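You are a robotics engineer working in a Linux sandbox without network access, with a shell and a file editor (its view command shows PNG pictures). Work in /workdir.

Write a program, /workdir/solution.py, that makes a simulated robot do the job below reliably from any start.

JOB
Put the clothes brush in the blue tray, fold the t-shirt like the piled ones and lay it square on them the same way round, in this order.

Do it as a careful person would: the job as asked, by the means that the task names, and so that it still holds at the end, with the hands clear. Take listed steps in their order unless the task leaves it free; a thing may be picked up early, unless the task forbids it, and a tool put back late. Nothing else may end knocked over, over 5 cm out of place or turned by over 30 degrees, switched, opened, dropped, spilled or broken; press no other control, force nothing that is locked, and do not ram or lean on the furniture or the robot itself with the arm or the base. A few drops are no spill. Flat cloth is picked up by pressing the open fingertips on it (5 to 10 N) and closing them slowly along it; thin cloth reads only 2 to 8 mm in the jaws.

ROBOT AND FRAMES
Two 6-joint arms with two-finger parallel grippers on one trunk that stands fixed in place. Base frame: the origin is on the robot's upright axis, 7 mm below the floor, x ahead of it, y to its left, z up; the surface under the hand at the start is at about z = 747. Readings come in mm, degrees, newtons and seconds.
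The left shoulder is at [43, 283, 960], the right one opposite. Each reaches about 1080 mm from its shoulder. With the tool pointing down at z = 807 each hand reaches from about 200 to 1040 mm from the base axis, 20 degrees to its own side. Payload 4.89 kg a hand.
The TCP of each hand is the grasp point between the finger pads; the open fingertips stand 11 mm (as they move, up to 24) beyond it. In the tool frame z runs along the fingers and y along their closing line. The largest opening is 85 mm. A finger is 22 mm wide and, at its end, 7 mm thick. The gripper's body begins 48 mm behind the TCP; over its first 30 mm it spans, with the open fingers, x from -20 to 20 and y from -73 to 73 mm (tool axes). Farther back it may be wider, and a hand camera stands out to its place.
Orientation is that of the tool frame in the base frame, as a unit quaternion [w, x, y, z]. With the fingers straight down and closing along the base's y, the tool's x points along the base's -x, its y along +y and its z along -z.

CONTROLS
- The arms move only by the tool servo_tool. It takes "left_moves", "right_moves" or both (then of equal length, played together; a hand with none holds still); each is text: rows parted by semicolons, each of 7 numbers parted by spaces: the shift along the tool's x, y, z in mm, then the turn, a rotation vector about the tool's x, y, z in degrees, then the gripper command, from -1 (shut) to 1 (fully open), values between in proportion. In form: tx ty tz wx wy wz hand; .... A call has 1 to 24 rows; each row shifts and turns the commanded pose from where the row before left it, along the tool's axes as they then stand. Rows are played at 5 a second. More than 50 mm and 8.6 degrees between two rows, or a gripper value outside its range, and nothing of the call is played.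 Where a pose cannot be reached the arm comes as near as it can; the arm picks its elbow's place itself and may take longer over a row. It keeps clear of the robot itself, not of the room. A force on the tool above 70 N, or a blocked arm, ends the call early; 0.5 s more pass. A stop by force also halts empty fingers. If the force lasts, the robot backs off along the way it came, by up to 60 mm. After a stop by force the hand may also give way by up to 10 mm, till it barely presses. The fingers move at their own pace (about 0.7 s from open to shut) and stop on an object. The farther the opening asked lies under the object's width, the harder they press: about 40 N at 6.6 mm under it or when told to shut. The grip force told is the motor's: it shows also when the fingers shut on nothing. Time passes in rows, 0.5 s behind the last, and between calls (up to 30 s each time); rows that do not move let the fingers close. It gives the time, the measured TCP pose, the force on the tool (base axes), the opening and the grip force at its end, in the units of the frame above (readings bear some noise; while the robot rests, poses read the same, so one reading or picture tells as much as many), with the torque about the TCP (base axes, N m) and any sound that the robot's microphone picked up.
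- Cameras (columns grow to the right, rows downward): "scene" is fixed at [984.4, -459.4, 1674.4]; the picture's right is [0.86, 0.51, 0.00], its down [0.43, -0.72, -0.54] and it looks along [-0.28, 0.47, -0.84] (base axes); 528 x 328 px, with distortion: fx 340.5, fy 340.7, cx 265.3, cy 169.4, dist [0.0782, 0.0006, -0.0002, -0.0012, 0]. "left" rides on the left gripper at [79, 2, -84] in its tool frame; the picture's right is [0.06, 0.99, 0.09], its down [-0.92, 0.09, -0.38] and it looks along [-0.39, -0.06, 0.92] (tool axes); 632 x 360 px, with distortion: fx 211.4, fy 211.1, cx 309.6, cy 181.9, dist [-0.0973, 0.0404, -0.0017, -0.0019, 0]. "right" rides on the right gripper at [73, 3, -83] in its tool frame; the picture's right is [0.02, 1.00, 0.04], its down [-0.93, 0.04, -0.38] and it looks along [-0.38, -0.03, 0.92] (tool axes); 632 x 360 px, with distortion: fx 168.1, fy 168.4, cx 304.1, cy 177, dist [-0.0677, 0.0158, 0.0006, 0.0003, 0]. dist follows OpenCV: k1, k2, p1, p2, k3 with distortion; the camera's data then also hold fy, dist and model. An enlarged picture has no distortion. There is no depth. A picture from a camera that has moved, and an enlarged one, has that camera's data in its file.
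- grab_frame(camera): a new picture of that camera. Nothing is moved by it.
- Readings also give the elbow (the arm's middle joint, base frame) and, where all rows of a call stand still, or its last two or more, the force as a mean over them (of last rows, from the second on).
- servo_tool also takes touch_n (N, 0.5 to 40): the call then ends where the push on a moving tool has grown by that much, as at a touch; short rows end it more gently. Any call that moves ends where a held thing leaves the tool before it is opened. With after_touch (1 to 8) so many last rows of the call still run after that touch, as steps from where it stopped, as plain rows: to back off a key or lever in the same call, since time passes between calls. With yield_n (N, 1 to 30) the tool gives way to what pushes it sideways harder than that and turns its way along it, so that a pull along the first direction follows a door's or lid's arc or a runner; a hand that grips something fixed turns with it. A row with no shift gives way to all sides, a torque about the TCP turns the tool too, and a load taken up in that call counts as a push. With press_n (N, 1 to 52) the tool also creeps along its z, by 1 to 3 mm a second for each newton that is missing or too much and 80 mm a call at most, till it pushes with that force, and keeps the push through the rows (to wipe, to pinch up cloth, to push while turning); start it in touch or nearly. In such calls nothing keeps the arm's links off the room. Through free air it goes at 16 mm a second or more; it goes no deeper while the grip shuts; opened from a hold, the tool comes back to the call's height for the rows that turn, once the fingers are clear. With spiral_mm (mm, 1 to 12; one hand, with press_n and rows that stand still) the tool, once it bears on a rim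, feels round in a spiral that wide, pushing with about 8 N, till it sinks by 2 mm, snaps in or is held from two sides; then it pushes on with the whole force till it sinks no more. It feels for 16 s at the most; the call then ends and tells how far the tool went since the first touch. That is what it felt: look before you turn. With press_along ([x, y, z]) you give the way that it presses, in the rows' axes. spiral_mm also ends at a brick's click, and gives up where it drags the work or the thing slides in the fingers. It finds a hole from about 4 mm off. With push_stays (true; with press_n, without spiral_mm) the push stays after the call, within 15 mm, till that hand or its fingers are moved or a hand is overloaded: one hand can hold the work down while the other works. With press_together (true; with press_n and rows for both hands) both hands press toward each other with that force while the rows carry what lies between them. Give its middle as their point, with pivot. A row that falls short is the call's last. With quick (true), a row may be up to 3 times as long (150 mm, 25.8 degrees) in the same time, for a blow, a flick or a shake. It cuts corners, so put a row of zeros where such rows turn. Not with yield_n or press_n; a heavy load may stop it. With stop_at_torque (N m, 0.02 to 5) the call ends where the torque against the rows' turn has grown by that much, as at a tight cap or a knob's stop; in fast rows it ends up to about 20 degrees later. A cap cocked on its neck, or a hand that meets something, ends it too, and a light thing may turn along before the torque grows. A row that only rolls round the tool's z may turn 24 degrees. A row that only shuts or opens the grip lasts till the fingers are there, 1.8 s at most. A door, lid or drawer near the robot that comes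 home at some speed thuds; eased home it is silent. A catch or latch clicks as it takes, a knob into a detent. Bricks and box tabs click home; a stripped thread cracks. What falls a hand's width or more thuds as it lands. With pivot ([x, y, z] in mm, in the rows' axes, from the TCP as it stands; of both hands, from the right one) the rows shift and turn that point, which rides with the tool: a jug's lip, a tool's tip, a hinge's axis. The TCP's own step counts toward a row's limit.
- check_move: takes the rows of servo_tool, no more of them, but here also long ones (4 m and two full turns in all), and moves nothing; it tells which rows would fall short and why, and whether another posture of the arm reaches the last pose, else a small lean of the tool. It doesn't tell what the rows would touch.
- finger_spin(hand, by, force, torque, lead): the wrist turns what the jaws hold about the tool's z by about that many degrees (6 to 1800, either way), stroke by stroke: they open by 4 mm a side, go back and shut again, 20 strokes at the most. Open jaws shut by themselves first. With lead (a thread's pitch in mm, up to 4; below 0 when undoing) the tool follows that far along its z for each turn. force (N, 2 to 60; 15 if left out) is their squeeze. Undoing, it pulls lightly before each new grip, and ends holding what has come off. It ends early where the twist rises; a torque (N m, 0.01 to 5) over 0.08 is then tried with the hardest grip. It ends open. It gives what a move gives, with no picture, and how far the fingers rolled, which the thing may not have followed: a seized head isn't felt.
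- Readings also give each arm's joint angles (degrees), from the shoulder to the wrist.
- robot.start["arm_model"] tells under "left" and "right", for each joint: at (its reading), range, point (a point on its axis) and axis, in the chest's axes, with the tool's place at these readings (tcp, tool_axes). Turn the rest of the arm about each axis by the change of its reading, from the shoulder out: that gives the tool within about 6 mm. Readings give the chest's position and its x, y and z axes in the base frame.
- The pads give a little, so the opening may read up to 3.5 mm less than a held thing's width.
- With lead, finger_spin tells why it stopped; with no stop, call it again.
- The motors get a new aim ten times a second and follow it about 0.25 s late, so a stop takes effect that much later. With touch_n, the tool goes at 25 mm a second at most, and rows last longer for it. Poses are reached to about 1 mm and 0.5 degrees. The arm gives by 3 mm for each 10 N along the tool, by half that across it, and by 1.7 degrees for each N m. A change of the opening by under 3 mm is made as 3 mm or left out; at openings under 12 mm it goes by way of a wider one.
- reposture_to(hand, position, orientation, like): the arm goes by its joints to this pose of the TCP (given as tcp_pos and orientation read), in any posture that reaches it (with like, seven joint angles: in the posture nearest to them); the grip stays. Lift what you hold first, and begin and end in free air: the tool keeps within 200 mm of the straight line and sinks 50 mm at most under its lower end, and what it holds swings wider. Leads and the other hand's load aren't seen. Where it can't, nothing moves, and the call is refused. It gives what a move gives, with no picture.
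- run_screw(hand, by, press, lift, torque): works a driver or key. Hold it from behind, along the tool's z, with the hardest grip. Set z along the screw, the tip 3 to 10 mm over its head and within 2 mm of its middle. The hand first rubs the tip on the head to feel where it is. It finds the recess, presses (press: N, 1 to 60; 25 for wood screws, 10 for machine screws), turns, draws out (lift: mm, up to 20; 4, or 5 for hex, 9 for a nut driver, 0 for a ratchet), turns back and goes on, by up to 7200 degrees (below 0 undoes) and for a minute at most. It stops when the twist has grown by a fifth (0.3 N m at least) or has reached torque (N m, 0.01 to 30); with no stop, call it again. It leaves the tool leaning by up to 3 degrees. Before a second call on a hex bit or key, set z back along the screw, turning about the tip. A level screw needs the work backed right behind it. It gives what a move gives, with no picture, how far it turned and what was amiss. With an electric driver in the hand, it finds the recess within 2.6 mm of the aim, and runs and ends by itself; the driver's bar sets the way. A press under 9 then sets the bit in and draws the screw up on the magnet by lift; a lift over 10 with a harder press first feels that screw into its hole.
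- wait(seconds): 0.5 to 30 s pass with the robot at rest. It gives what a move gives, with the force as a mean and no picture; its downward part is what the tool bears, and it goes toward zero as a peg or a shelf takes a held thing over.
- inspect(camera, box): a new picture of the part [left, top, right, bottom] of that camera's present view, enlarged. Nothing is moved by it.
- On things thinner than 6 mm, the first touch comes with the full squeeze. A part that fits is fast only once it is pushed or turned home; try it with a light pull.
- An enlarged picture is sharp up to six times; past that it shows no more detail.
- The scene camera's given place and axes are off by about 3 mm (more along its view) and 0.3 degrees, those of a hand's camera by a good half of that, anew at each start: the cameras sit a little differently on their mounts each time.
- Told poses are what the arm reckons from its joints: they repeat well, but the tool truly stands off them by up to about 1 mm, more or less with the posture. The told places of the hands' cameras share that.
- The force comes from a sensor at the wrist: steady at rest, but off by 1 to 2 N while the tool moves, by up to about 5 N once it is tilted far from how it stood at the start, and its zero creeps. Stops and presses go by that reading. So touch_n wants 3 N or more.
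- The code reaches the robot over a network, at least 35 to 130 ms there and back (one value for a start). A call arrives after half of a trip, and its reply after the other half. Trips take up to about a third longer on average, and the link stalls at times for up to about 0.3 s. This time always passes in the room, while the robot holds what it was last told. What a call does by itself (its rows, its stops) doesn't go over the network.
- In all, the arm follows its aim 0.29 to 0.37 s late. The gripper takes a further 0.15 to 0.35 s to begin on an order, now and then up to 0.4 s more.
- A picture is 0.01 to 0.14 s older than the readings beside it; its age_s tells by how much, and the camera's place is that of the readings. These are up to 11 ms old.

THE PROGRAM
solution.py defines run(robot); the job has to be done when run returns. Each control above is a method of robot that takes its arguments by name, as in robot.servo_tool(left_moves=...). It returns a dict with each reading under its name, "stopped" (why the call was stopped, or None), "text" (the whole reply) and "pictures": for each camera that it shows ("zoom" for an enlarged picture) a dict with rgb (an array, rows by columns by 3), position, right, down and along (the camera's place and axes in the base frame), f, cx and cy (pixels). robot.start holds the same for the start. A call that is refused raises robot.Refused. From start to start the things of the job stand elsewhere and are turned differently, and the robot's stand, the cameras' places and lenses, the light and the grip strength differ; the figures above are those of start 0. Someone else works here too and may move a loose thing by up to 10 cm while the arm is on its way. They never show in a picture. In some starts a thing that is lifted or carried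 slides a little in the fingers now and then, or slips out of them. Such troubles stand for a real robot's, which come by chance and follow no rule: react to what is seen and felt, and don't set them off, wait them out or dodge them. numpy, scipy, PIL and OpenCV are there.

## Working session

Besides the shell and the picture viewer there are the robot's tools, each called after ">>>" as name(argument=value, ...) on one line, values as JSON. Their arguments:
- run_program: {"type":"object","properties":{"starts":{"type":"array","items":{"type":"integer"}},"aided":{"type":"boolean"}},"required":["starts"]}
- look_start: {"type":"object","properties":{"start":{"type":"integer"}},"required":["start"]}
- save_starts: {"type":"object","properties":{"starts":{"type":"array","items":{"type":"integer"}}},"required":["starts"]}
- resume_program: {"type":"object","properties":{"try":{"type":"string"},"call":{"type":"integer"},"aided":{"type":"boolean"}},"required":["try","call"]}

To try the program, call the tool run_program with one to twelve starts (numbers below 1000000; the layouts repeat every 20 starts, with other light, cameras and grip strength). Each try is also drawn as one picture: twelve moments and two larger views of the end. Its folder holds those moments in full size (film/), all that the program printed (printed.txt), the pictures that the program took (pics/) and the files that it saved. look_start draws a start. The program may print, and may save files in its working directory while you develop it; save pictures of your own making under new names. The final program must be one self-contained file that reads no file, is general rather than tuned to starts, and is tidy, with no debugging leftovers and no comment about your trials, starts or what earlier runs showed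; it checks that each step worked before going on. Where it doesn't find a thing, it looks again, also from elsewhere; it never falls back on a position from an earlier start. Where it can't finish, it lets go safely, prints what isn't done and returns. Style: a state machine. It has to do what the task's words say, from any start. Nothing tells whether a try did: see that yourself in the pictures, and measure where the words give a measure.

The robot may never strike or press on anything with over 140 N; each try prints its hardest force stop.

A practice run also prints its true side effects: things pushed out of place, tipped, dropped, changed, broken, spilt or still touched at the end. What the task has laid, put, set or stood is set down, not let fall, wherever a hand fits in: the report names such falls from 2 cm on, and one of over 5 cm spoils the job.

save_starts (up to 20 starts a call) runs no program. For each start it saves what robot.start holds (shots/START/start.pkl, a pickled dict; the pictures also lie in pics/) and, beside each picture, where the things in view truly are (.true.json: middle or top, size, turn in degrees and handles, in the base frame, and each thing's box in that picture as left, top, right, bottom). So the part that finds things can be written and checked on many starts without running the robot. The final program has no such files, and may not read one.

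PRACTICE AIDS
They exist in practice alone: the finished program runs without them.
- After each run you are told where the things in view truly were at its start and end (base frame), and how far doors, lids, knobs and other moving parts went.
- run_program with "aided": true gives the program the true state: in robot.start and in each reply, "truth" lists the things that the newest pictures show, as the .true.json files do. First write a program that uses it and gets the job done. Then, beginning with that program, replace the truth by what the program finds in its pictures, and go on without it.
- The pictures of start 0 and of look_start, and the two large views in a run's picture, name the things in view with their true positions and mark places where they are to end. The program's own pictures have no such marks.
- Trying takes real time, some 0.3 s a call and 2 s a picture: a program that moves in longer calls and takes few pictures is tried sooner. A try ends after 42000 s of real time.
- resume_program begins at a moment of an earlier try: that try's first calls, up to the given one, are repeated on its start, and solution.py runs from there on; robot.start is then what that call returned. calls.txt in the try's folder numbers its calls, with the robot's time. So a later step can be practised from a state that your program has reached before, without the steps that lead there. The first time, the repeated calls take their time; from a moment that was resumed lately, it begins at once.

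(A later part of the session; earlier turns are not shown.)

```bash
cd /workdir && sed -n 420,880p solution.py
```

```text
        """`tone` is the hue that the cloth is expected to have, or a low guess at it."""
        self.camera, self.pose = picture, pose
        log = np.log(cv2.GaussianBlur(np.float32(picture["rgb"]), (0, 0), 0.7) + 6)
        red, green, light = log[..., 0] - log[..., 1], log[..., 1] - log[..., 2], log[..., :2].mean(-1)
        plain = (np.abs(red + green) < 0.35) & (light > np.percentile(light, 90) - 1.2)
        if plain.mean() > 0.03:
            table = plain & (red + green <= np.median((red + green)[plain]))  # bluer than the floor
            red, green = red - np.median(red[table]), green - np.median(green[table])
        hue = np.degrees(np.arctan2(green, red))
        cloth, strength = (green > 0.38) & (hue > tone - 8) & (hue < 100), 0.8
        if cloth.mean() > 0.01:
            strength, tone = np.median(green[cloth]), np.percentile(hue[cloth], 60)
        self.tone = tone
        self.layers = {
            "yellow": ramp(green / strength, 0.22, 0.72) * ramp(tone - hue, 20, 10),
            "brown": ramp(red, 0.1, 0.22) * ramp(red, 0.7, 0.58) * ramp(hue, -12, -2) * ramp(tone - hue, 4, 11),
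            "blue": ramp(-red - green, 0.03, 0.15),
            "light": np.float32(light),
        }
        with_glare = cv2.morphologyEx(cv2.erode(self.layers["brown"], disc(3)), cv2.MORPH_CLOSE, np.ones((1, 121)))
        self.layers["near brown"] = cv2.dilate(with_glare, disc(7))

    def hidden(self, points):
        """Which of these points the camera's own hand covers."""
        eye = (self.camera["position"] - self.pose.pos) @ self.pose.rot
        ray = np.float32((points - self.camera["position"]) @ self.pose.rot)
        slope_x, slope_y = (ray[..., i] / np.maximum(ray[..., 2], 1.0) for i in (0, 1))
        half, tip = self.pose.gap / 2, tip_length(self.pose.gap)
        hidden = slope_x < -1.3
        for z in np.arange(tip + 3, -56, -8):
            inner = np.interp(z, [-50, tip - 36], [0, half - 4])
            outer = np.interp(z, [-35, tip - 25, tip], [78, half + 22, half + 13])
            y = np.abs(eye[1] + slope_y * (z - eye[2]))
            hidden |= (np.abs(eye[0] + slope_x * (z - eye[2])) < 16) & (y > inner) & (y < outer)
        return hidden

    def read(self, layer, points):
        """The layer's values at these points, and whether each is in the picture."""
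        image = self.layers[layer]
        u, v = project(self.camera, points)
        inside = (u > 1) & (v > 1) & (u < image.shape[1] - 2) & (v < image.shape[0] - 2)
        return ndimage.map_coordinates(image, [v, u], order=1, mode="nearest"), inside

    def sample(self, layer, points):
        values, inside = self.read(layer, points)
        if layer == "blue":
            inside &= self.read("near brown", points)[0] < 0.5
        return values, inside & ~self.hidden(points)


class Chart:
    """A level grid in a frame, for looking at the views from straight above."""

    def __init__(self, frame, along, across, cell):
        self.frame, self.cell = frame, cell
        self.a, self.b = np.meshgrid(np.arange(along[0], along[1] + 1e-6, cell),
                                     np.arange(across[0], across[1] + 1e-6, cell), indexing="ij")
        self.points = frame.at(self.a, self.b)

    def layer(self, views, name):
        """The layer, mostly from the steepest view of each cell, and which cells are seen at all."""
        total, weights = np.zeros(self.a.shape), np.zeros(self.a.shape)
        for view in views:
            values, seen = view.sample(name, self.points)
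            ray = view.camera["position"] - self.points
            weight = seen * (ray[..., 2] / np.linalg.norm(ray, axis=-1)) ** 24
            total, weights = total + weight * values, weights + weight
        return np.float32(total / np.maximum(weights, 1e-30)), weights > 0

    def filled(self, polygon):
        cells = (np.asarray(polygon) - [self.a[0, 0], self.b[0, 0]])[:, ::-1] / self.cell
        return cv2.fillPoly(np.zeros(self.a.shape, np.uint8), [np.int32(np.round(cells * 16))], 1, shift=4) > 0

    def opened(self, mask, radius):
        return cv2.morphologyEx(np.uint8(mask), cv2.MORPH_OPEN, disc(radius / self.cell)) > 0

    def grown(self, mask, radius):
        return cv2.dilate(np.uint8(mask), disc(radius / self.cell)) > 0

    def pieces(self, mask, least_area):
        """The connected parts of a mask, the largest first."""
        _, labels, stats, _ = cv2.connectedComponentsWithStats(np.uint8(mask))
        areas = stats[1:, cv2.CC_STAT_AREA] * self.cell ** 2
        return [labels == i + 1 for i in np.argsort(-areas) if areas[i] >= least_area]

    def rectangle(self, mask):
        """The smallest rectangle round a mask: its frame (along its length), length and width."""
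        (a, b), (length, width), yaw = cv2.minAreaRect(np.float32(np.c_[self.a[mask], self.b[mask]]))
        if length < width:
            length, width, yaw = width, length, yaw + 90
        return self.frame.moved(a, b, yaw=yaw), length + self.cell / 2, width + self.cell / 2


def work_chart(height, cell, near=None, reach=220):
    """A chart round a place, or else of all that the hands can reach."""
    if near is None:
        return Chart(Frame(0, 0, height), (120, 1120), (-760, 760), cell)
    return Chart(Frame(near[0], near[1], height), (-reach, reach), (-reach, reach), cell)


def best_match(chart, image, radius, pattern, yaws):
    """The frame in which a pattern (a function of a turned chart) matches the image best."""
    radius = chart.cell * round(radius / chart.cell)
    patch = Chart(Frame(0, 0, 0), (-radius, radius), (-radius, radius), chart.cell)
    found = []
    for yaw in yaws:
        score = cv2.filter2D(np.float32(image), -1, np.float32(pattern(patch, yaw)),
                             borderType=cv2.BORDER_CONSTANT)
        cell = np.unravel_index(score.argmax(), score.shape)
        found.append((score[cell], chart.a[cell], chart.b[cell], yaw))
    _, a, b, yaw = max(found)
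    return chart.frame.moved(a, b, yaw=yaw)


def match_outline(views, layer, chart, outline, yaws, within=True):
    """Roughly where a shape of this colour lies, `within` a part of the chart."""
    middle = (outline.min(0) + outline.max(0)) / 2

    def pattern(patch, yaw):
        shape = patch.filled(Frame(0, 0, 0, yaw).at(*(outline - middle).T)[:, :2])
        return 2.0 * shape - patch.grown(shape, 24)

    values, seen = chart.layer(views, layer)
    radius = np.linalg.norm(outline - middle, axis=1).max() + 24
    return best_match(chart, (2 * values * within - 0.8) * seen, radius, pattern, yaws).moved(*-middle)


def fit_outline(views, layer, frame, outline, free_height=False, slack=2.0):
    """Settle an outline on the colour edges. Gives its frame and the part of it that is confirmed."""
    spots, normals = [], []
    for p, q in zip(outline, np.roll(outline, -1, axis=0)):
        count = int(np.linalg.norm(q - p) / 10)
        spots += [p + (q - p) * (i + 0.5) / count for i in range(count)]
        normals += [unit([p[1] - q[1], q[0] - p[0]])] * count
    spots, normals = np.array(spots), np.array(normals)
    confirmed = 0.0
    for reach, scale in ((28, 5.0), (16, slack), (14, slack)):
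        steps = np.arange(-reach, reach + 1.0)
        lines = frame.at(*np.moveaxis(spots[:, None] + steps[:, None] * normals[:, None], -1, 0))
        index, edges, eyes = [], [], []
        for view in views:
            values, seen = view.sample(layer, lines)
            values = ndimage.uniform_filter1d(values, 3, axis=1)
            falls = (values[:, :-1] >= 0.5) & (values[:, 1:] < 0.5) & seen[:, :-1] & seen[:, 1:]
            for i in np.flatnonzero(falls.any(1)):
                j = min(np.flatnonzero(falls[i]), key=lambda j: abs(j - reach))
                index.append(i)
                edges.append(lines[i, j:j + 2].mean(0))
                eyes.append(view.camera["position"])
        if len(index) < 12:
            return frame, 0.0
        index, eyes = np.array(index), np.array(eyes)
        rays, height = np.array(edges) - eyes, frame.origin[2]

        def misfit(p):
            z = p[3] if free_height else height
            hits = eyes + rays * ((z - eyes[:, 2]) / rays[:, 2])[:, None]
            return ((Frame(p[0], p[1], z, p[2]).local(hits) - spots[index]) * normals[index]).sum(1)

        guess = [*frame.origin[:2], frame.yaw] + [height] * free_height
        fit = optimize.least_squares(misfit, guess, loss="cauchy", f_scale=scale, x_scale="jac", max_nfev=25)
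        frame = Frame(*fit.x[:2], fit.x[3] if free_height else height, fit.x[2])
        confirmed = len(set(index[np.abs(fit.fun) < 3 + slack])) / len(spots)
    return frame, confirmed


def box_outline(size):
    return np.array([(-1, 1), (1, 1), (1, -1), (-1, -1)]) * size[:2] / 2


def shirt_outline(folded):
    """The shirt's outline with these sides (1 left, -1 right) folded under."""
    outline = []
    for side in (1, -1):
        half = HALF_OUTLINE
        if side in folded:
            half = [(0, HEM_PINCH[1]), (470, SHOULDER_PINCH[1])] + [p for p in half if p[1] < SHOULDER_PINCH[1]]
        outline += [(a, side * b) for a, b in half][::side]
    return np.array(outline, float)


def off_pile(chart, pile, margin=0.0):
    return (np.abs(pile.local(chart.points)) > FOLDED / 2 + margin).any(-1)


def find_shirt(views, table, folded=(), near=None, pile=None, free_height=False):
    """The shirt's frame, at the middle of its hem and on the table, or None."""
    outline, lift = shirt_outline(folded), 8 if len(folded) == 2 else 4
    chart = work_chart(table + lift, 8, near, 440)
    frame = match_outline(views, "yellow", chart, outline, range(-60, 61, 4), pile is None or off_pile(chart, pile))
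    frame, confirmed = fit_outline(views, "yellow", frame, outline, free_height, 6 if len(folded) == 2 else 2)
    return frame.moved(height=-lift) if confirmed > 0.3 else None


def find_tray(views, table, near=None):
    """The tray's frame, at its middle and on the table, or None."""
    outline, lift = box_outline(TRAY), 0.8 * TRAY[2]
    chart = work_chart(table + lift, 8 if near is None else 5, near, 260)
    frame = match_outline(views, "blue", chart, outline, range(0, 180, 5))
    frame, confirmed = fit_outline(views, "blue", frame, outline, slack=6)
    return frame.moved(height=-lift) if confirmed > 0.4 else None


def find_brush(views, table, near=None):
    """The brush's frame, at its middle and on what it lies on, or None."""
    lift = 0.8 * BRUSH[2]
    chart = work_chart(table + lift, 4 if near is None else 2, near, 200)
    brown, _ = chart.layer(views, "brown")
    found = []
    for piece in chart.pieces(chart.opened(brown > 0.5, 6), 1800):
        frame, length, width = chart.rectangle(piece)
        fill = piece.sum() * chart.cell ** 2 / (length * width)
        if 115 < length < 175 and 15 < width < 75 and fill > 0.7:
            found.append((abs(length - BRUSH[0]) + abs(width - BRUSH[1]), frame.moved(height=-lift)))
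    return min(found, key=lambda f: f[0])[1] if found else None


def lies_there(view, brush):
    """Whether a close picture shows the brush on this frame, with room for the fingers beside it."""
    chart = Chart(brush.moved(height=0.9 * BRUSH[2]), (-56, 56), (-52, 52), 4)
    brown, seen = chart.layer([view], "brown")
    on, beside = seen & (np.abs(chart.b) < 10), seen & (np.abs(chart.b) > 34)
    return (brown[on] > 0.5).sum() >= 0.8 * on.sum() and (brown[beside] > 0.5).sum() <= 0.1 * beside.sum()


def bare_area(views, layer, frame, outline, margin):
    """The largest patch (mm2) well inside an outline where close pictures don't show its colour."""
    chart = Chart(frame, *zip(outline.min(0) - 8, outline.max(0) + 8), 3)
    values, seen = chart.layer(views, layer)
    covered = ndimage.binary_fill_holes((values > 0.5) | ~seen)
    bare = chart.opened(~covered & ~chart.grown(~chart.filled(outline), margin), 3)
    return max((piece.sum() for piece in chart.pieces(bare, 0)), default=0) * chart.cell ** 2


def print_pattern(a, b, blur):
    """How dark the chest print is at these places round the chest point."""
    return sum(dark * ramp(np.minimum(a - a0, a1 - a), -blur, blur) * ramp(np.minimum(b - b0, b1 - b), -blur, blur)
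               for a0, a1, b0, b1, dark in PRINT)


def find_print(views, height, near=None, apart_from=None):
    """The frame of a folded shirt's top, by its chest print: at its middle, along to the collar; or None."""
    chart = work_chart(height, 4, near)
    yellow, light = (chart.layer(views, name)[0] for name in ("yellow", "light"))
    cloth = cv2.morphologyEx(yellow, cv2.MORPH_CLOSE, disc(6)) > 0.5
    dark = np.minimum(cv2.morphologyEx(light, cv2.MORPH_BLACKHAT, disc(6)), 0.9) * ~chart.grown(~cloth, 8)
    if apart_from is not None:
        dark *= np.linalg.norm((chart.points - apart_from)[..., :2], axis=-1) > 170

    def pattern(patch, yaw):
        a, b = np.moveaxis(Frame(0, 0, 0, yaw).local(patch.points), -1, 0)
        field = (a > -112) & (a < 30) & (np.abs(b) < 62)
        shape = print_pattern(a, b, 4)
        return (shape - shape[field].mean()) * field

    frame = best_match(chart, dark, 128, pattern, range(0, 360, 8))
    a, b = (g.ravel() for g in np.meshgrid(np.arange(-108, 28, 2.5), np.arange(-60, 61, 2.5)))
    shape = print_pattern(a, b, 2.5)
    usable = [(v, v.sample("light", frame.at(a, b))[1]) for v in views]
    usable = [(view, seen) for view, seen in usable if seen.mean() > 0.8]
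    if not usable:
        return None

    def unlikeness(p):
        points = Frame(*p).at(a, b)
        return np.mean([np.corrcoef(view.read("light", points[seen])[0], shape[seen])[0, 1]
                        for view, seen in usable])

    guess = np.array([*frame.origin, frame.yaw])
    fit = optimize.minimize(unlikeness, guess, method="Nelder-Mead", options={
        "initial_simplex": np.vstack([guess, guess + np.diag([4, 4, 8, 4])]), "xatol": 0.2, "fatol": 1e-3})
    return Frame(*fit.x) if fit.fun < -0.6 and abs(fit.x[2] - height) < 45 else None


Flap = namedtuple("Flap", "crease tip depth area")


def find_flaps(views, shirt, folded=()):
    """The parts that are missing from the shirt's outline because they are turned over, the deepest first.

    Each has the frame of its crease (along: outward), and the place where its tip belongs.
    """
    chart = Chart(shirt.moved(height=8), (-20, 520), (-300, 300), 3)
    yellow, seen = chart.layer(views, "yellow")
    cloth = ndimage.binary_fill_holes(yellow > 0.5)
    whole = chart.filled(shirt_outline(folded))
    flaps = []
    for piece in chart.pieces(chart.opened(whole & seen & ~cloth, 6), 500):
        border = chart.grown(piece, 6) & cloth
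        if border.sum() < 8:
            continue
        line = np.float32(np.c_[chart.a[border], chart.b[border]])
        da, db, a, b = cv2.fitLine(line, cv2.DIST_HUBER, 0, 0.01, 0.01).ravel()
        cells = np.c_[chart.a[piece], chart.b[piece]]
        out = np.array([db, -da]) * np.sign((cells.mean(0) - [a, b]) @ [db, -da])
        beyond = (cells - [a, b]) @ out
        depth = beyond.max()
        tip = cells[beyond > depth - 5].mean(0)
        crease = shirt.moved(*(tip - out * ((tip - [a, b]) @ out)), yaw=heading(out))
        flaps.append(Flap(crease, shirt.at(*tip), depth, piece.sum() * chart.cell ** 2))
    return sorted(flaps, key=lambda flap: -flap.depth)


def sticking_out(views, shirt, side, pile):
    """How much of the shirt (mm2) lies well beyond the fold line on this side."""
    line = FOLDED[1] / 2 + 20
    chart = Chart(shirt.moved(height=8), (-20, 520), sorted((side * line, side * (line + 60))), 3)
    beyond = (chart.layer(views, "yellow")[0] > 0.5) & off_pile(chart, pile, 40)
    return chart.opened(beyond, 3).sum() * chart.cell ** 2


def covered_places(views, frame):
    """The places (along, across) that a folded shirt on this frame covers, with any shirts beneath it."""
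    chart = Chart(frame.moved(height=20), (-190, 190), (-190, 190), 2)
    cloth = ndimage.binary_fill_holes(chart.layer(views, "yellow")[0] > 0.5)
    pieces = chart.pieces(chart.opened(cloth, 4), 0)
    return np.c_[chart.a[pieces[0]], chart.b[pieces[0]]] if pieces else np.zeros((1, 2))


def find_packet(views, table, near, pile):
    """The frame of the folded shirt on the table, half a pile's length from its cross fold; or None."""
    chest = find_print(views, table + 22, near, pile.origin)
    if chest is None:
        return None
    rough = Frame(*chest.origin[:2], table, chest.yaw)
    places = covered_places(views, rough)
    if np.abs(np.ptp(places, axis=0) - FOLDED).max() > 4 * NEAT:
        return None
    slope, offset = np.polyfit(*places[np.abs(places[:, 0] - places[:, 0].mean()) < 95].T, 1)
    midline = rough.moved(0, offset, yaw=heading((1, slope)))
    a, b = midline.local(rough.at(*places.T)).T
    fold = np.median([a[np.abs(b - across) < 2].min(initial=0) for across in range(-60, 61, 10)])
    return midline.moved(fold + FOLDED[0] / 2)


# ---------------------------------------------------------------- plans

def easiest_first(*choices):
    """All combinations of these choices, those made of early entries first."""
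    ranked = itertools.product(*(list(enumerate(choice)) for choice in choices))
    return [[value for _, value in mix] for mix in sorted(ranked, key=lambda mix: sum(i for i, _ in mix))]


def brush_pose(place, yaw, lean, height):
    """A hand round the back of a brush that lies `height` above this place."""
    rot = leaned(tool_down(yaw), direction(yaw), lean)
    return Pose(place.at(height=BRUSH_GRIP + height), rot, BRUSH_GAP)


def plan_brush(body, brush, goal):
    """Stations for one hand: round the brush, above it, above the goal, at the goal."""
    def plans():
        for lean, hand, pick, put in itertools.product((0, 10, -10, 20, -20, 28, -28), HANDS, (0, 180), (0, 180)):
            pick, put = wrap(brush.yaw, 180) + pick, wrap(goal.yaw, 180) + put
            yield [{hand: brush_pose(place, yaw, lean, height)} for place, yaw, height in
                   ((brush, pick, 0), (brush, pick, CARRY_HIGH), (goal, put, CARRY_HIGH), (goal, put, 0))]

    return body.choose(plans())


def plan_carry(body, hand, begin, end, pile, table):
    """Stations that carry the brush low round the pile to above `end`, or else high over it."""
    def clear(a, b):
        for part in np.linspace(0, 1, 16):
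            pose = between(a, b, part)
            along = unit(np.cross(pose.rot[:, 1], UP))
            spots = pile.local(pose.pos + np.outer([-0.5, 0, 0.5], BRUSH[0] * along))
            if np.linalg.norm(np.maximum(np.abs(spots) - FOLDED / 2, 0), axis=1).min() < 58:
                return False
        return True

    def plans():
        halfway = between(begin, end, 0.5)
        corners = [halfway.pos] + [end.pos + [ahead, -np.sign(end.pos[1] - begin.pos[1]) * 280, 0]
                                   for ahead in (-50, 0, 50)]
        for height, corner, other_way in itertools.product((CARRY_LOW, CARRY_HIGH), corners, (0, 180)):
            way = [begin, Pose((begin.pos + corner) / 2, turn(UP, other_way) @ halfway.rot, 0),
                   end._replace(pos=corner), end]
            way = [Pose(np.array([*p.pos[:2], table + BRUSH_GRIP + height]), p.rot, 0) for p in way]
            if height == CARRY_HIGH or all(map(clear, way, way[1:])):
                yield [{hand: pose} for pose in way]

    return body.choose(plans(), lambda plan: body.room_along(plan) + 10)


def plan_stroke(body, flap):
    """Stations for one hand that strokes a turned-over part back with its shut fingertips."""
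    def plans():
        hands = HANDS if flap.tip[1] > 0 else HANDS[::-1]
        for lean, hand, yaw in itertools.product((0, 10, -10, 20, -20, 30, -30), hands, (90, 270)):
            away = unit((flap.crease.origin - body.base[hand]) * [1, 1, 0])
            rot = leaned(tool_down(flap.crease.yaw + yaw), away, lean)
            yield [{hand: tips_at(flap.crease.at(a, 0, STROKE), rot, 0)} for a in (-flap.depth - 15, flap.depth + 5)]

    return body.choose(plans())


def plan_side_fold(body, shirt, side):
    """Stations for both hands: on the fold line, with it lifted, and with it laid down again."""
    own = "left" if side > 0 else "right"
    path = ((0, CLOTH + 1), (SIDE_LIFT - 10, SIDE_LIFT), (0, CLOTH + 3))

    def plans():
        for far, sideways in itertools.product((own, OTHER[own]), (0, 5)):
            for far_lean, near_lean, swing in easiest_first((0, 8, 16, 24, 30), (0, 8, -8, 16, -16, 24, -24),
                                                            (0, 15, 30)):
                plan = []
                for i, (inward, height) in enumerate(path):
                    station = {}
                    for hand, (a, b), lean in ((far, SHOULDER_PINCH, far_lean), (OTHER[far], HEM_PINCH, near_lean)):
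                        rot = leaned(tool_down(shirt.yaw), shirt.along, lean)
                        tilt = swing if i == 1 else sideways * (hand != own)
                        rot = leaned(rot, -SIDE[hand] * shirt.across, tilt)
                        station[hand] = tips_at(shirt.at(a, side * (b - inward), height), rot, 0 if i else PINCH_GAP)
                    plan.append(station)
                yield plan

    return body.choose(plans())


def facing_hands(frame, a, b, height, gap, inward, swings):
    """The hands at either side of a frame's middle line, closing along it, with their cameras outward."""
    station = {}
    for hand, ahead, lean, swing in zip(HANDS, np.broadcast_to(a, 2), inward, swings):
        side = SIDE[hand]
        rot = leaned(leaned(tool_down(frame.yaw - 90 * side), -side * frame.across, lean), frame.along, swing)
        station[hand] = tips_at(frame.at(ahead, side * b, height), rot, gap)
    return station


def swing_pairs(*swings):
    return [pair for pair in easiest_first(swings, swings) if abs(pair[0] - pair[1]) <= 30]


def plan_draw(body, shirt, distance):
    """Stations for both hands: on the hem, with it lifted a little, and with it drawn toward the robot."""
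    path = ((0, CLOTH + 1, PINCH_GAP), (0, CLOTH + 6, 0), (-distance, CLOTH + 6, 0))
    return body.choose([facing_hands(shirt, 35 + ahead, 75, height, gap, inward, (0, 0)) for ahead, height, gap in path]
                       for inward in easiest_first((10, 20, 30), (10, 20, 30)))


def plan_laying(body, line, swing, goal):
    """Stations for both hands: on a line across the shirt, up until it hangs, over the goal, and laid down there."""
    apart = CROSS_PINCH[1]
    way_up = PEEL + [(PEEL[-1][0], goal.origin[2] - line.origin[2] + HANG + 35)]
    free, laid = swing_pairs(0, 15, -15, 30, 45, 60), swing_pairs(10, 20, 0, 30, -10, 40, -20, -30, -40)
    stops = [(line, 0, apart, 2 * CLOTH + 2, CROSS_GAP, [(swing, swing)]),
             *((line, ahead, apart, height, 0, free) for ahead, height in way_up),
             (goal, LANDING, apart, HANG + 35, 0, free)]

    def plans():
        for inward in easiest_first((22, 14, 30, 6, -2), (26, 34, 42)):
            way = [body.choose([facing_hands(*stop, inward, pair)] for pair in swings)[0] for *stop, swings in stops]
            yield way + body.choose([facing_hands(goal, LAID_AT - WINDING * pair, apart, LAID_HEIGHT, 0, inward, pair)]
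                                    for pair in np.array(laid))

    return body.choose(plans())


def plan_tipping(body, goal, laid):
    """Stations for the opened hands: they push over the roll that their pinch has left standing, and rise from it."""
```

```bash
cd /workdir && sed -n 880,1365p solution.py
```

```text
    """Stations for the opened hands: they push over the roll that their pinch has left standing, and rise from it."""
    def plans():
        for short, swings in itertools.product((0, 10, 20), swing_pairs(-20, -10, -30, 0)):
            station = {hand: tips_at(goal.at(*goal.local(tips_of(laid[hand])) - [TIPPING - short, 0], TIPPED_HEIGHT),
                                     leaned(laid[hand].rot, goal.along, swing), PINCH_GAP)
                       for hand, swing in zip(HANDS, swings)}
            if all(abs(pose.rot[2, 1]) < 0.8 for pose in station.values()):  # else a knuckle drags on the shirt
                yield [station]

    tipped, = body.choose(plans())
    return [tipped, lifted(tipped, 25), lifted({hand: laid[hand]._replace(gap=PINCH_GAP) for hand in HANDS}, 40)]


def plan_press(body, fold):
    """Stations for one hand with its shut fingertips on either end of the cross fold."""
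    def plans():
        hands = HANDS if fold.origin[1] > 0 else HANDS[::-1]
        for lean, hand, yaw in itertools.product((0, -10, -20, -30), hands, (90, 270, 0)):
            rot = leaned(tool_down(fold.yaw + yaw), fold.along, lean)
            yield [{hand: tips_at(fold.at(0, side * PRESS_ACROSS, 35), rot, 0)} for side in (1, -1)]

    return body.choose(plans())


def plan_pat(body, pile, along):
    """Stations for both hands that pat the sides of the pile's top layer in: beside it, and against it."""
    def plans():
        for swings, inward in itertools.product(swing_pairs(0, 10, -10, 20, -20),
                                                easiest_first((10, 0, 20, -10), (15, 25, 35, 45))):
            yield [facing_hands(pile, along, b, PAT_HEIGHT, PAT_GAP, inward, swings) for b in (PAT_FROM, PAT_TO)]

    return body.choose(plans())


# ---------------------------------------------------------------- looking

class Eyes:
    """Brings the hands' cameras over a place and takes their pictures."""

    CLEAR_ANGLE = 31.0  # from the tool's axis to where the fingers come into the picture

    def __init__(self, robot, arms):
        self.robot, self.arms, self.mounts, self.tones = robot, arms, {}, {}
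        for hand in HANDS:
            picture, pose = robot.start["pictures"][hand], arms.measured(hand)
            self.mounts[hand] = {**picture, "position": (picture["position"] - pose.pos) @ pose.rot,
                                 **{axis: picture[axis] @ pose.rot for axis in ("right", "down", "along")}}
            self.tones[hand] = View(picture, pose).tone

    def viewpoint(self, hand, eye, target, reach):
        """The pose with the camera at `eye` that shows `reach` before and behind the target."""
        mount = self.mounts[hand]
        top = np.degrees(np.arctan2(-mount["along"][0], mount["along"][2]) - np.arctan(mount["cy"] / mount["f"]))
        near, far = np.degrees(np.arctan2(target[0] - eye[0] + np.array([-reach, reach]), eye[2] - target[2]))
        lean = min((near + far - top - self.CLEAR_ANGLE) / 2, near - top - 2)
        rot = leaned(tool_down(), direction(0), lean)
        return Pose(np.asarray(eye, float) - rot @ mount["position"], rot, WIDE_OPEN)

    def take(self, hand, target=None, reach=None):
        """A picture from where the hand is, enlarged round the target if that gains detail."""
        mount, pose = self.mounts[hand], self.arms.measured(hand)
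        if target is not None:
            camera = {**mount, "position": pose.pos + pose.rot @ mount["position"],
                      **{axis: pose.rot @ mount[axis] for axis in ("right", "down", "along")}}
            u, v = project(camera, Frame(*target).at(*np.meshgrid(*np.outer(np.ones(2) * reach, [-1, 0, 1]))))
            rows, columns = mount["rgb"].shape[:2]
            box = [int(np.clip(value, 0, limit)) for value, limit in
                   ((u.min(), columns), (v.min(), rows), (u.max(), columns), (v.max(), rows))]
            if u.min() > -500 and 30 < box[2] - box[0] < 0.8 * columns and 30 < box[3] - box[1] < 0.8 * rows:
                return View(self.robot.inspect(camera=hand, box=box)["pictures"]["zoom"], pose, self.tones[hand])
        return View(self.robot.grab_frame(camera=hand)["pictures"][hand], pose, self.tones[hand])

    def look_with_both(self, target, reach, height, apart=170):
        """Pictures of a place from either side above it."""
        def plans():
            for back, inward, lower in easiest_first((50, 120, 190, 260, 330, -20), (1, 0.75, 0.5, 0.25, 0),
                                                     (0, 50, 100)):
                yield [{hand: self.viewpoint(hand, [target[0] - back, inward * target[1] + apart * SIDE[hand],
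                                                    target[2] + height - lower], target, np.min(reach))
                        for hand in HANDS}]

        self.arms.travel(self.arms.body.choose(plans())[0])
        return [self.take(hand, target, reach) for hand in HANDS]

    def look_with_one(self, target, reach, height):
        """A picture of a place from above it, by the hand on that side."""
        hand = "left" if target[1] > 0 else "right"
        plans = ([{hand: self.viewpoint(hand, target + [-back, 0, height], target, reach),
                   OTHER[hand]: parked(OTHER[hand])}] for back in (30, 100, -30, 170, -90, 240))
        self.arms.travel(self.arms.body.choose(plans)[0])
        return [self.take(hand, target, reach)]


# ---------------------------------------------------------------- the job

class Job:
    """The state machine: each state is a method that returns the next one, the last one None."""

    SURVEY_SPOTS = [(560, 50), (720, 250), (560, -200), (720, -100), (480, 350), (380, 0)]
    STEPS = ["put the brush in the tray", "fold the t-shirt", "lay it square on the pile"]
    MOST_SETBACKS = 8

    def __init__(self, robot):
        self.robot = robot
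        self.arms = Arms(robot)
        self.body = self.arms.body
        self.eyes = Eyes(robot, self.arms)
        self.note_table(747.0)
        self.views = []
        self.shirt = self.packet = self.brush = self.tray = self.pile = None
        self.plan = self.brush_goal = self.first_hem = None
        self.folded, self.flaps, self.tries = [], [], Counter()
        self.side, self.pat_at, self.way_back = -1, PAT_AT, []
        self.steps_done, self.resume = 0, self.survey

    def run(self):
        state = self.survey
        while state:
            try:
                state = state()
            except (Setback, self.robot.Refused) as setback:
                print(f"{state.__name__}: {setback}")
                if not self.may_try("recover", self.MOST_SETBACKS):
                    raise Failure("too many steps went wrong") from setback
                self.body.wanted += 12 * isinstance(setback, TooTight)
                state = self.recover

    # ---- helpers

    def note_table(self, height):
        self.table, self.body.floor = height, height + TRAVEL_HEIGHT

    def may_try(self, what, most):
        self.tries[what] += 1
        return self.tries[what] <= most

    def search(self, name, finder, views):
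        """Look for a thing in the given views, then from one survey spot after the other."""
        found = finder(views) if views else None
        for x, y in self.SURVEY_SPOTS:
            if found is None:
                self.views = self.eyes.look_with_both(np.array([x, y, self.table]), (350, 700), 590, 250)
                found = finder(self.views)
        if found is None:
            raise Failure(f"I can't find the {name}")
        return found

    def locate(self, name, finder, last_seen):
        """Look closely at where a thing was last seen; if it isn't there, search for it and look closely again."""
        for _ in range(3):
            if last_seen is None:
                last_seen = self.search(name, lambda views: finder(views, None), self.views)
            found = finder(self.eyes.look_with_one(last_seen.origin, 170, 380), last_seen.origin)
            if found is not None and np.linalg.norm(last_seen.local(found.origin)) < 50:
                return found
            last_seen, self.views = found, []
        raise Failure(f"I can't make out the {name}")

    def find_pile(self, views, near):
        chest = find_print(views, self.pile.origin[2] if self.pile else self.table + 58, near, self.shirt.at(340))
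        return chest and chest.moved(*PILED_MIDDLE)

    def note_pile(self, pile):
        self.pile, height = pile, max(pile.origin[2] - self.table, 40)
        self.body.avoid("pile", pile.moved(height=-height), [*FOLDED, height + 5])

    def feel(self, above):
        """The height at which shut fingertips meet something below this station, or None."""
        hand = next(iter(above))
        self.arms.travel(above)
        touched = any(self.arms.touch({hand: shifted(above[hand], -depth * UP)}, step=step)
                      for depth, step in ((36, 4.0), (85, 1.0)))
        height = tips_of(self.arms.measured(hand))[2]
        self.arms.move(above)
        return height if touched else None

    def approach(self, plan):
        """Hover over a plan's beginning, with an idle hand parked, and make sure that the arms can follow it."""
        if self.body.room_for(plan) < ROOM / 3:
            raise Setback("that is out of the arms' reach")
        self.arms.travel({**{hand: parked(hand) for hand in HANDS}, **lifted(plan[0], 40)})
        if self.arms.shortfall(plan) > 4 + (self.body.wanted - ROOM) / 3:
            raise TooTight("the arms would fall short")
        return plan

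    def stuck_flap(self):
        """A turned-over part that reaches a fold line; those farther out fall open when their side hangs."""
        return next((flap for flap in self.flaps if flap.area > 8000
                     or abs(self.shirt.local(flap.crease.at(-flap.depth))[1]) < SHOULDER_PINCH[1] + 15), None)

    def pinch(self, station, force, place, outline):
        """Pinch up the cloth under both hands, if it still fills the outline in which it was seen."""
        views = [self.eyes.take(hand) for hand in HANDS]
        bare = bare_area(views, "yellow", place.moved(height=CLOTH), outline, 16)
        if bare > 1500 + sum(flap.area for flap in self.flaps) / 2 and self.may_try("aim at the shirt", 3):
            raise Setback("the t-shirt is no longer where I aimed")
        self.arms.move(station, step=20)
        for wider in (0, 12):
            gap = station["left"].gap + wider
            self.arms.grip(HANDS, gap, gap, *np.linspace(gap, 0, 2 + int(gap / 18)), press_n=force)
            if all(self.arms.holds(hand) for hand in HANDS):
                return
            self.arms.move({hand: shifted(pose, 6 * UP)._replace(gap=gap + 12) for hand, pose in station.items()})
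        raise Setback("the pinch caught no cloth")

    def plan_stacking(self):
        return plan_laying(self.body, self.packet.moved(PACKET_PINCH), PACKET_SWING, self.pile)

    def lift_across(self, plan, place, outline):
        """Pinch the shirt across its width, and bring it hanging to where the plan lays it down."""
        self.plan = self.approach(plan)
        across, *way_up, over_goal, _ = plan
        self.pinch(across, 8, place, outline)
        self.arms.move(*way_up, step=25)
        self.arms.move(over_goal, step=30)
        self.way_back = way_up[-1:]
        if not all(self.arms.holds(hand) for hand in HANDS):
            raise Setback("the t-shirt has left the fingers")

    def lay_down(self, goal):
        """Land the hanging shirt's ends, draw it back flat over the goal, and let go."""
        over_goal, laid = self.plan[-2:]
        self.way_back = [laid]
        self.arms.move(over_goal, lifted(over_goal, -43), laid, step=20)
        self.arms.touch(lifted(laid, 5 - LAID_HEIGHT), 4, 4)
        self.release(HANDS, *plan_tipping(self.body, goal, laid))

    def press_flat(self, fold):
        for station in self.approach(plan_press(self.body, fold)):
            self.arms.move(lifted(station, 40), step=30)
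            self.arms.move(station, step=10)
            if not self.arms.touch(lifted(station, -45), 9, 3):
                raise Setback("I can't feel the fold")
            self.arms.move(lifted(station, 40), step=15)

    def release(self, hands, *way_out):
        """Open just enough to let go, and leave by the given stations or else straight up."""
        self.way_back, self.body.wanted = [], ROOM
        opened = {hand: self.arms.aim[hand]._replace(gap=min(self.arms.gap(hand) + 24, WIDE_OPEN)) for hand in hands}
        self.arms.move(opened)
        if way_out:
            self.arms.move(lifted(opened, 6), *way_out, step=10)
        else:
            self.arms.move(lifted(opened, 70), step=25)

    def let_go(self):
        """Set down whatever the hands hold."""
        self.arms.rest()
        way, self.way_back = self.way_back, []
        hands = [hand for hand in HANDS if self.arms.holds(hand)]
        if hands:
            self.arms.play(self.arms.rows(way, 25))
            station = {hand: self.arms.aim[hand] for hand in hands}
            drop = min(tips_of(pose)[2] for pose in station.values()) - self.table - CLOTH
            self.arms.touch(lifted(station, -drop), 5, 5)
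            self.release(hands)

    # ---- states: getting to know the place

    def survey(self):
        self.shirt = self.search("t-shirt", lambda views: find_shirt(views, self.table, free_height=True), [])
        self.first_hem = self.shirt.origin[0]
        self.note_table(self.shirt.origin[2])
        self.note_pile(self.search("pile", lambda views: self.find_pile(views, None), self.views))
        return self.feel_table

    def feel_table(self):
        for b, a in itertools.product((-230, 230), (220, 140, 60)):
            hand, spot = "left" if b > 0 else "right", self.shirt.at(a, b)
            above = {hand: tips_at(spot + 50 * UP, tool_down(), 0), OTHER[hand]: parked(OTHER[hand])}
            chart = work_chart(self.table + 10, 6, spot, 30)
            taken = any(chart.layer(self.views, name)[0].max() > 0.5 for name in ("yellow", "brown", "blue"))
            if taken or self.body.room(above) < ROOM / 2:
                continue
            height = self.feel(above)
            if height is not None and abs(height - self.table) < 18:
                self.note_table(height)
                self.resume = self.look_for_brush
                return self.look_for_brush
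        raise Setback("I can't feel the table")

    # ---- states: the brush

    def look_for_brush(self):
        self.tray = self.locate("tray", lambda views, near: find_tray(views, self.table, near), self.tray)
        self.body.avoid("tray", self.tray, TRAY)
        self.brush = self.locate("brush", lambda views, near: find_brush(views, self.table, near), self.brush)
        corners = self.tray.local(self.brush.at(*box_outline(BRUSH).T))
        if (np.abs(corners) < TRAY[:2] / 2).all():
            self.steps_done, self.resume = 1, self.examine_shirt
            return self.examine_shirt
        return self.aim_at_brush

    def aim_at_brush(self):
        """Come down over the brush. Where no one hand reaches both it and the tray, it is set down between them."""
        for self.brush_goal in (self.tray, self.shirt.moved(200)):
            self.plan = plan_brush(self.body, self.brush, self.brush_goal)
            if self.body.room_for(self.plan) >= ROOM - 10:
                break
        hand, = self.plan[0]
        self.arms.travel({**self.plan[1], OTHER[hand]: parked(OTHER[hand])})
        views = [self.eyes.take(hand)]
        self.arms.move(lifted(self.plan[0], 32), step=25)
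        views.append(self.eyes.take(hand))
        if not all(lies_there(view, self.brush) for view in views) and self.may_try("aim at the brush", 3):
            raise Setback("the brush is no longer where I aimed")
        return self.grasp_brush

    def grasp_brush(self):
        (hand, pose), = self.plan[0].items()
        if self.arms.touch({hand: pose}, 6, 5):  # narrower, the fingers may pass inside the tray's rim
            narrow = {hand: pose._replace(gap=BRUSH[1] + 10)}
            self.arms.move(lifted({hand: pose}, 32), lifted(narrow, 32))
            if self.arms.touch(narrow, 6, 5) and tips_of(self.arms.measured(hand))[2] > self.table + TRAY[2] + 4:
                raise Setback("the fingers met something beside the brush")
        self.arms.grip([hand], BRUSH[1] + 10, 0, 0)
        if not BRUSH[2] - 8 < self.arms.gap(hand) < BRUSH[1] + 10:
            raise Setback("the brush isn't in the fingers")
        return self.carry_brush

    def carry_brush(self):
        (hand, end), = self.plan[-1].items()
        self.brush = None
        way = plan_carry(self.body, hand, self.arms.aim[hand], end, self.pile, self.table)
        self.arms.move(way[0], step=15)
        self.arms.move(*way[1:], step=35)
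        self.way_back = way[::-1]
        if self.brush_goal is self.tray:
            bare = bare_area([self.eyes.take(hand)], "blue", self.tray.moved(height=TRAY[2] - 5), box_outline(TRAY), 10)
            if bare > 1000 and self.may_try("aim at the tray", 2):
                raise Setback("the tray is no longer where I aimed")
        return self.set_brush_down

    def set_brush_down(self):
        (hand, end), = self.plan[-1].items()
        below = {hand: shifted(end, -10 * UP)._replace(gap=0)}
        touched = self.arms.holds(hand) and self.arms.touch(below, 5, 2)
        if touched and self.arms.measured(hand).pos[2] > end.pos[2] + 10:
            self.arms.touch(below, 12, 2)  # levels a brush that has tilted in the fingers
        if not self.arms.holds(hand):
            raise Setback("the brush has left the fingers")
        if not touched or self.arms.measured(hand).pos[2] > end.pos[2] + TRAY[2] - 5:
            raise Setback("the brush hasn't come down where it should")
        self.release([hand])
        self.brush = Frame(*end.pos[:2], self.table)
        return self.look_for_brush

    # ---- states: the shirt

    def examine_shirt(self):
        self.views = self.eyes.look_with_both(self.shirt.at(250), (285, 330), 600)
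        self.shirt = self.search("t-shirt", lambda views: find_shirt(views, self.table, self.folded,
                                                                     self.shirt.at(250), self.pile), self.views)
        self.flaps = find_flaps(self.views, self.shirt, self.folded)
        if self.shirt.origin[0] > max(HEM_FARTHEST, self.first_hem + 40) and self.may_try("draw", 2):
            return self.draw_back
        if not self.folded and self.tries["stroke"] < 3 and self.stuck_flap():
            return self.stroke_flap
        for self.side in (-1, 1):
            if self.side not in self.folded or sticking_out(self.views, self.shirt, self.side, self.pile) > 1200:
                return self.fold_side
        return self.fold_across

    def draw_back(self):
        """Pull a shirt that has been pushed away back to where it lay; any nearer, the table may end."""
        on_hem, *way = self.approach(plan_draw(self.body, self.shirt, self.shirt.origin[0] - self.first_hem - 15))
        self.pinch(on_hem, 7, self.shirt, shirt_outline(self.folded))
        self.arms.move(*way, step=15)
        self.release(HANDS)
        return self.examine_shirt

    def stroke_flap(self):
        begin, end = self.approach(plan_stroke(self.body, self.stuck_flap()))
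        self.tries["stroke"] += 1
        self.arms.move(begin, step=15)
        self.arms.move(end, step=20)
        return self.examine_shirt

    def fold_side(self):
        on_line, raised, laid = self.approach(plan_side_fold(self.body, self.shirt, self.side))
        if not self.may_try("side fold", 7):
            raise Failure("a side of the t-shirt won't stay folded")
        self.pinch(on_line, 7, self.shirt, shirt_outline(self.folded))
        self.folded, self.way_back = list({*self.folded, self.side}), [lifted(laid, 10)]
        self.arms.move(raised, step=35)
        self.arms.move(laid, step=30)
        self.release(HANDS)
        return self.examine_shirt

    def fold_across(self):
        self.packet = self.shirt.moved(PACKET_AT)
        plan = plan_laying(self.body, self.shirt.moved(CROSS_PINCH[0]), 0, self.packet)
        self.lift_across(plan, self.shirt, shirt_outline(self.folded))
        self.resume = self.examine_packet
        self.lay_down(self.packet)
        return self.examine_packet

    # ---- states: from the table to the pile

    def examine_packet(self):
        self.packet = self.locate("folded t-shirt",
                                  lambda views, near: find_packet(views, self.table, near, self.pile), self.packet)
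        self.steps_done = 2
        return self.press_on_table if self.may_try("press", 1) else self.examine_pile

    def press_on_table(self):
        self.press_flat(self.packet.moved(PRESS_ON_TABLE))
        return self.examine_packet

    def examine_pile(self):
        pile = self.locate("pile", self.find_pile, self.pile)
        hand = "left" if pile.origin[1] > 0 else "right"
        height = self.feel({hand: tips_at(pile.at(height=66), tool_down(), 0), OTHER[hand]: parked(OTHER[hand])})
        if height is None:
            raise Setback("I can't feel the pile")
        self.note_pile(Frame(*pile.origin[:2], height, pile.yaw))
        return self.lift_packet

    def lift_packet(self):
        self.lift_across(self.plan_stacking(), self.packet, box_outline(FOLDED - [10, 30]))
        return self.lay_packet

    def lay_packet(self):
        pile = self.find_pile([self.eyes.take(hand) for hand in HANDS], self.pile.origin)
        if pile and max(np.linalg.norm(self.pile.local(pile.origin)), 2 * abs(wrap(pile.yaw - self.pile.yaw))) > 12:
            self.note_pile(Frame(*pile.origin[:2], self.pile.origin[2], pile.yaw))
            self.plan = self.plan_stacking()
        self.resume = self.check_pile
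        self.body.floor = self.pile.origin[2] + TRAVEL_HEIGHT - 10
        self.lay_down(self.pile)
        return self.press_on_pile

    def press_on_pile(self):
        self.press_flat(self.pile.moved(PRESS_ON_PILE))
        return self.pat_sides

    def pat_sides(self):
        beside, against = self.approach(plan_pat(self.body, self.pile, self.pat_at))
        if self.arms.touch(beside, 5, 5):
            raise Setback("the fingers met something beside the pile")
        self.arms.touch(against, 12, 5)
        self.arms.move(lifted(beside, 3), step=12)
        return self.check_pile

    def check_pile(self):
        for height in (380, 480):
            views = self.eyes.look_with_one(self.pile.origin, 180, height)
            chest = find_print(views, self.pile.origin[2] + 22, self.pile.origin)
            if chest:
                break
        else:
            raise Failure("the t-shirt's front doesn't show on the pile")
        places = covered_places(views, self.pile)
        overhang = np.abs(places) - FOLDED / 2
        if overhang[:, 1].max() > 14 and self.may_try("pat", 2):
            self.pat_at = np.clip(places[overhang[:, 1] > overhang[:, 1].max() - 3, 0].mean(), -75, 70)
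            return self.pat_sides
        print_off = max(np.linalg.norm(self.pile.local(chest.origin)), 2 * abs(wrap(chest.yaw - self.pile.yaw)))
        if overhang.max() > NEAT or print_off > 40:
            if not self.may_try("lay again", 1):
                raise Failure("the t-shirt lies askew on the pile")
            self.packet, self.pat_at = Frame(*chest.origin[:2], self.pile.origin[2], chest.yaw), PAT_AT
            return self.lift_packet
        self.steps_done, self.resume = 3, self.finish
        return self.finish

    def finish(self):
        self.arms.travel({hand: parked(hand) for hand in HANDS})

    def recover(self):
        self.let_go()
        self.views = []
        return self.resume


def run(robot):
    job = Job(robot)
    try:
        job.run()
    except Failure as failure:
        print(f"Stopped: {failure}. Not done: {', '.join(job.STEPS[job.steps_done:])}.")
        try:
            job.let_go()
            job.finish()
        except (Setback, robot.Refused) as setback:
            print(f"The hands may not be clear: {setback}")
```

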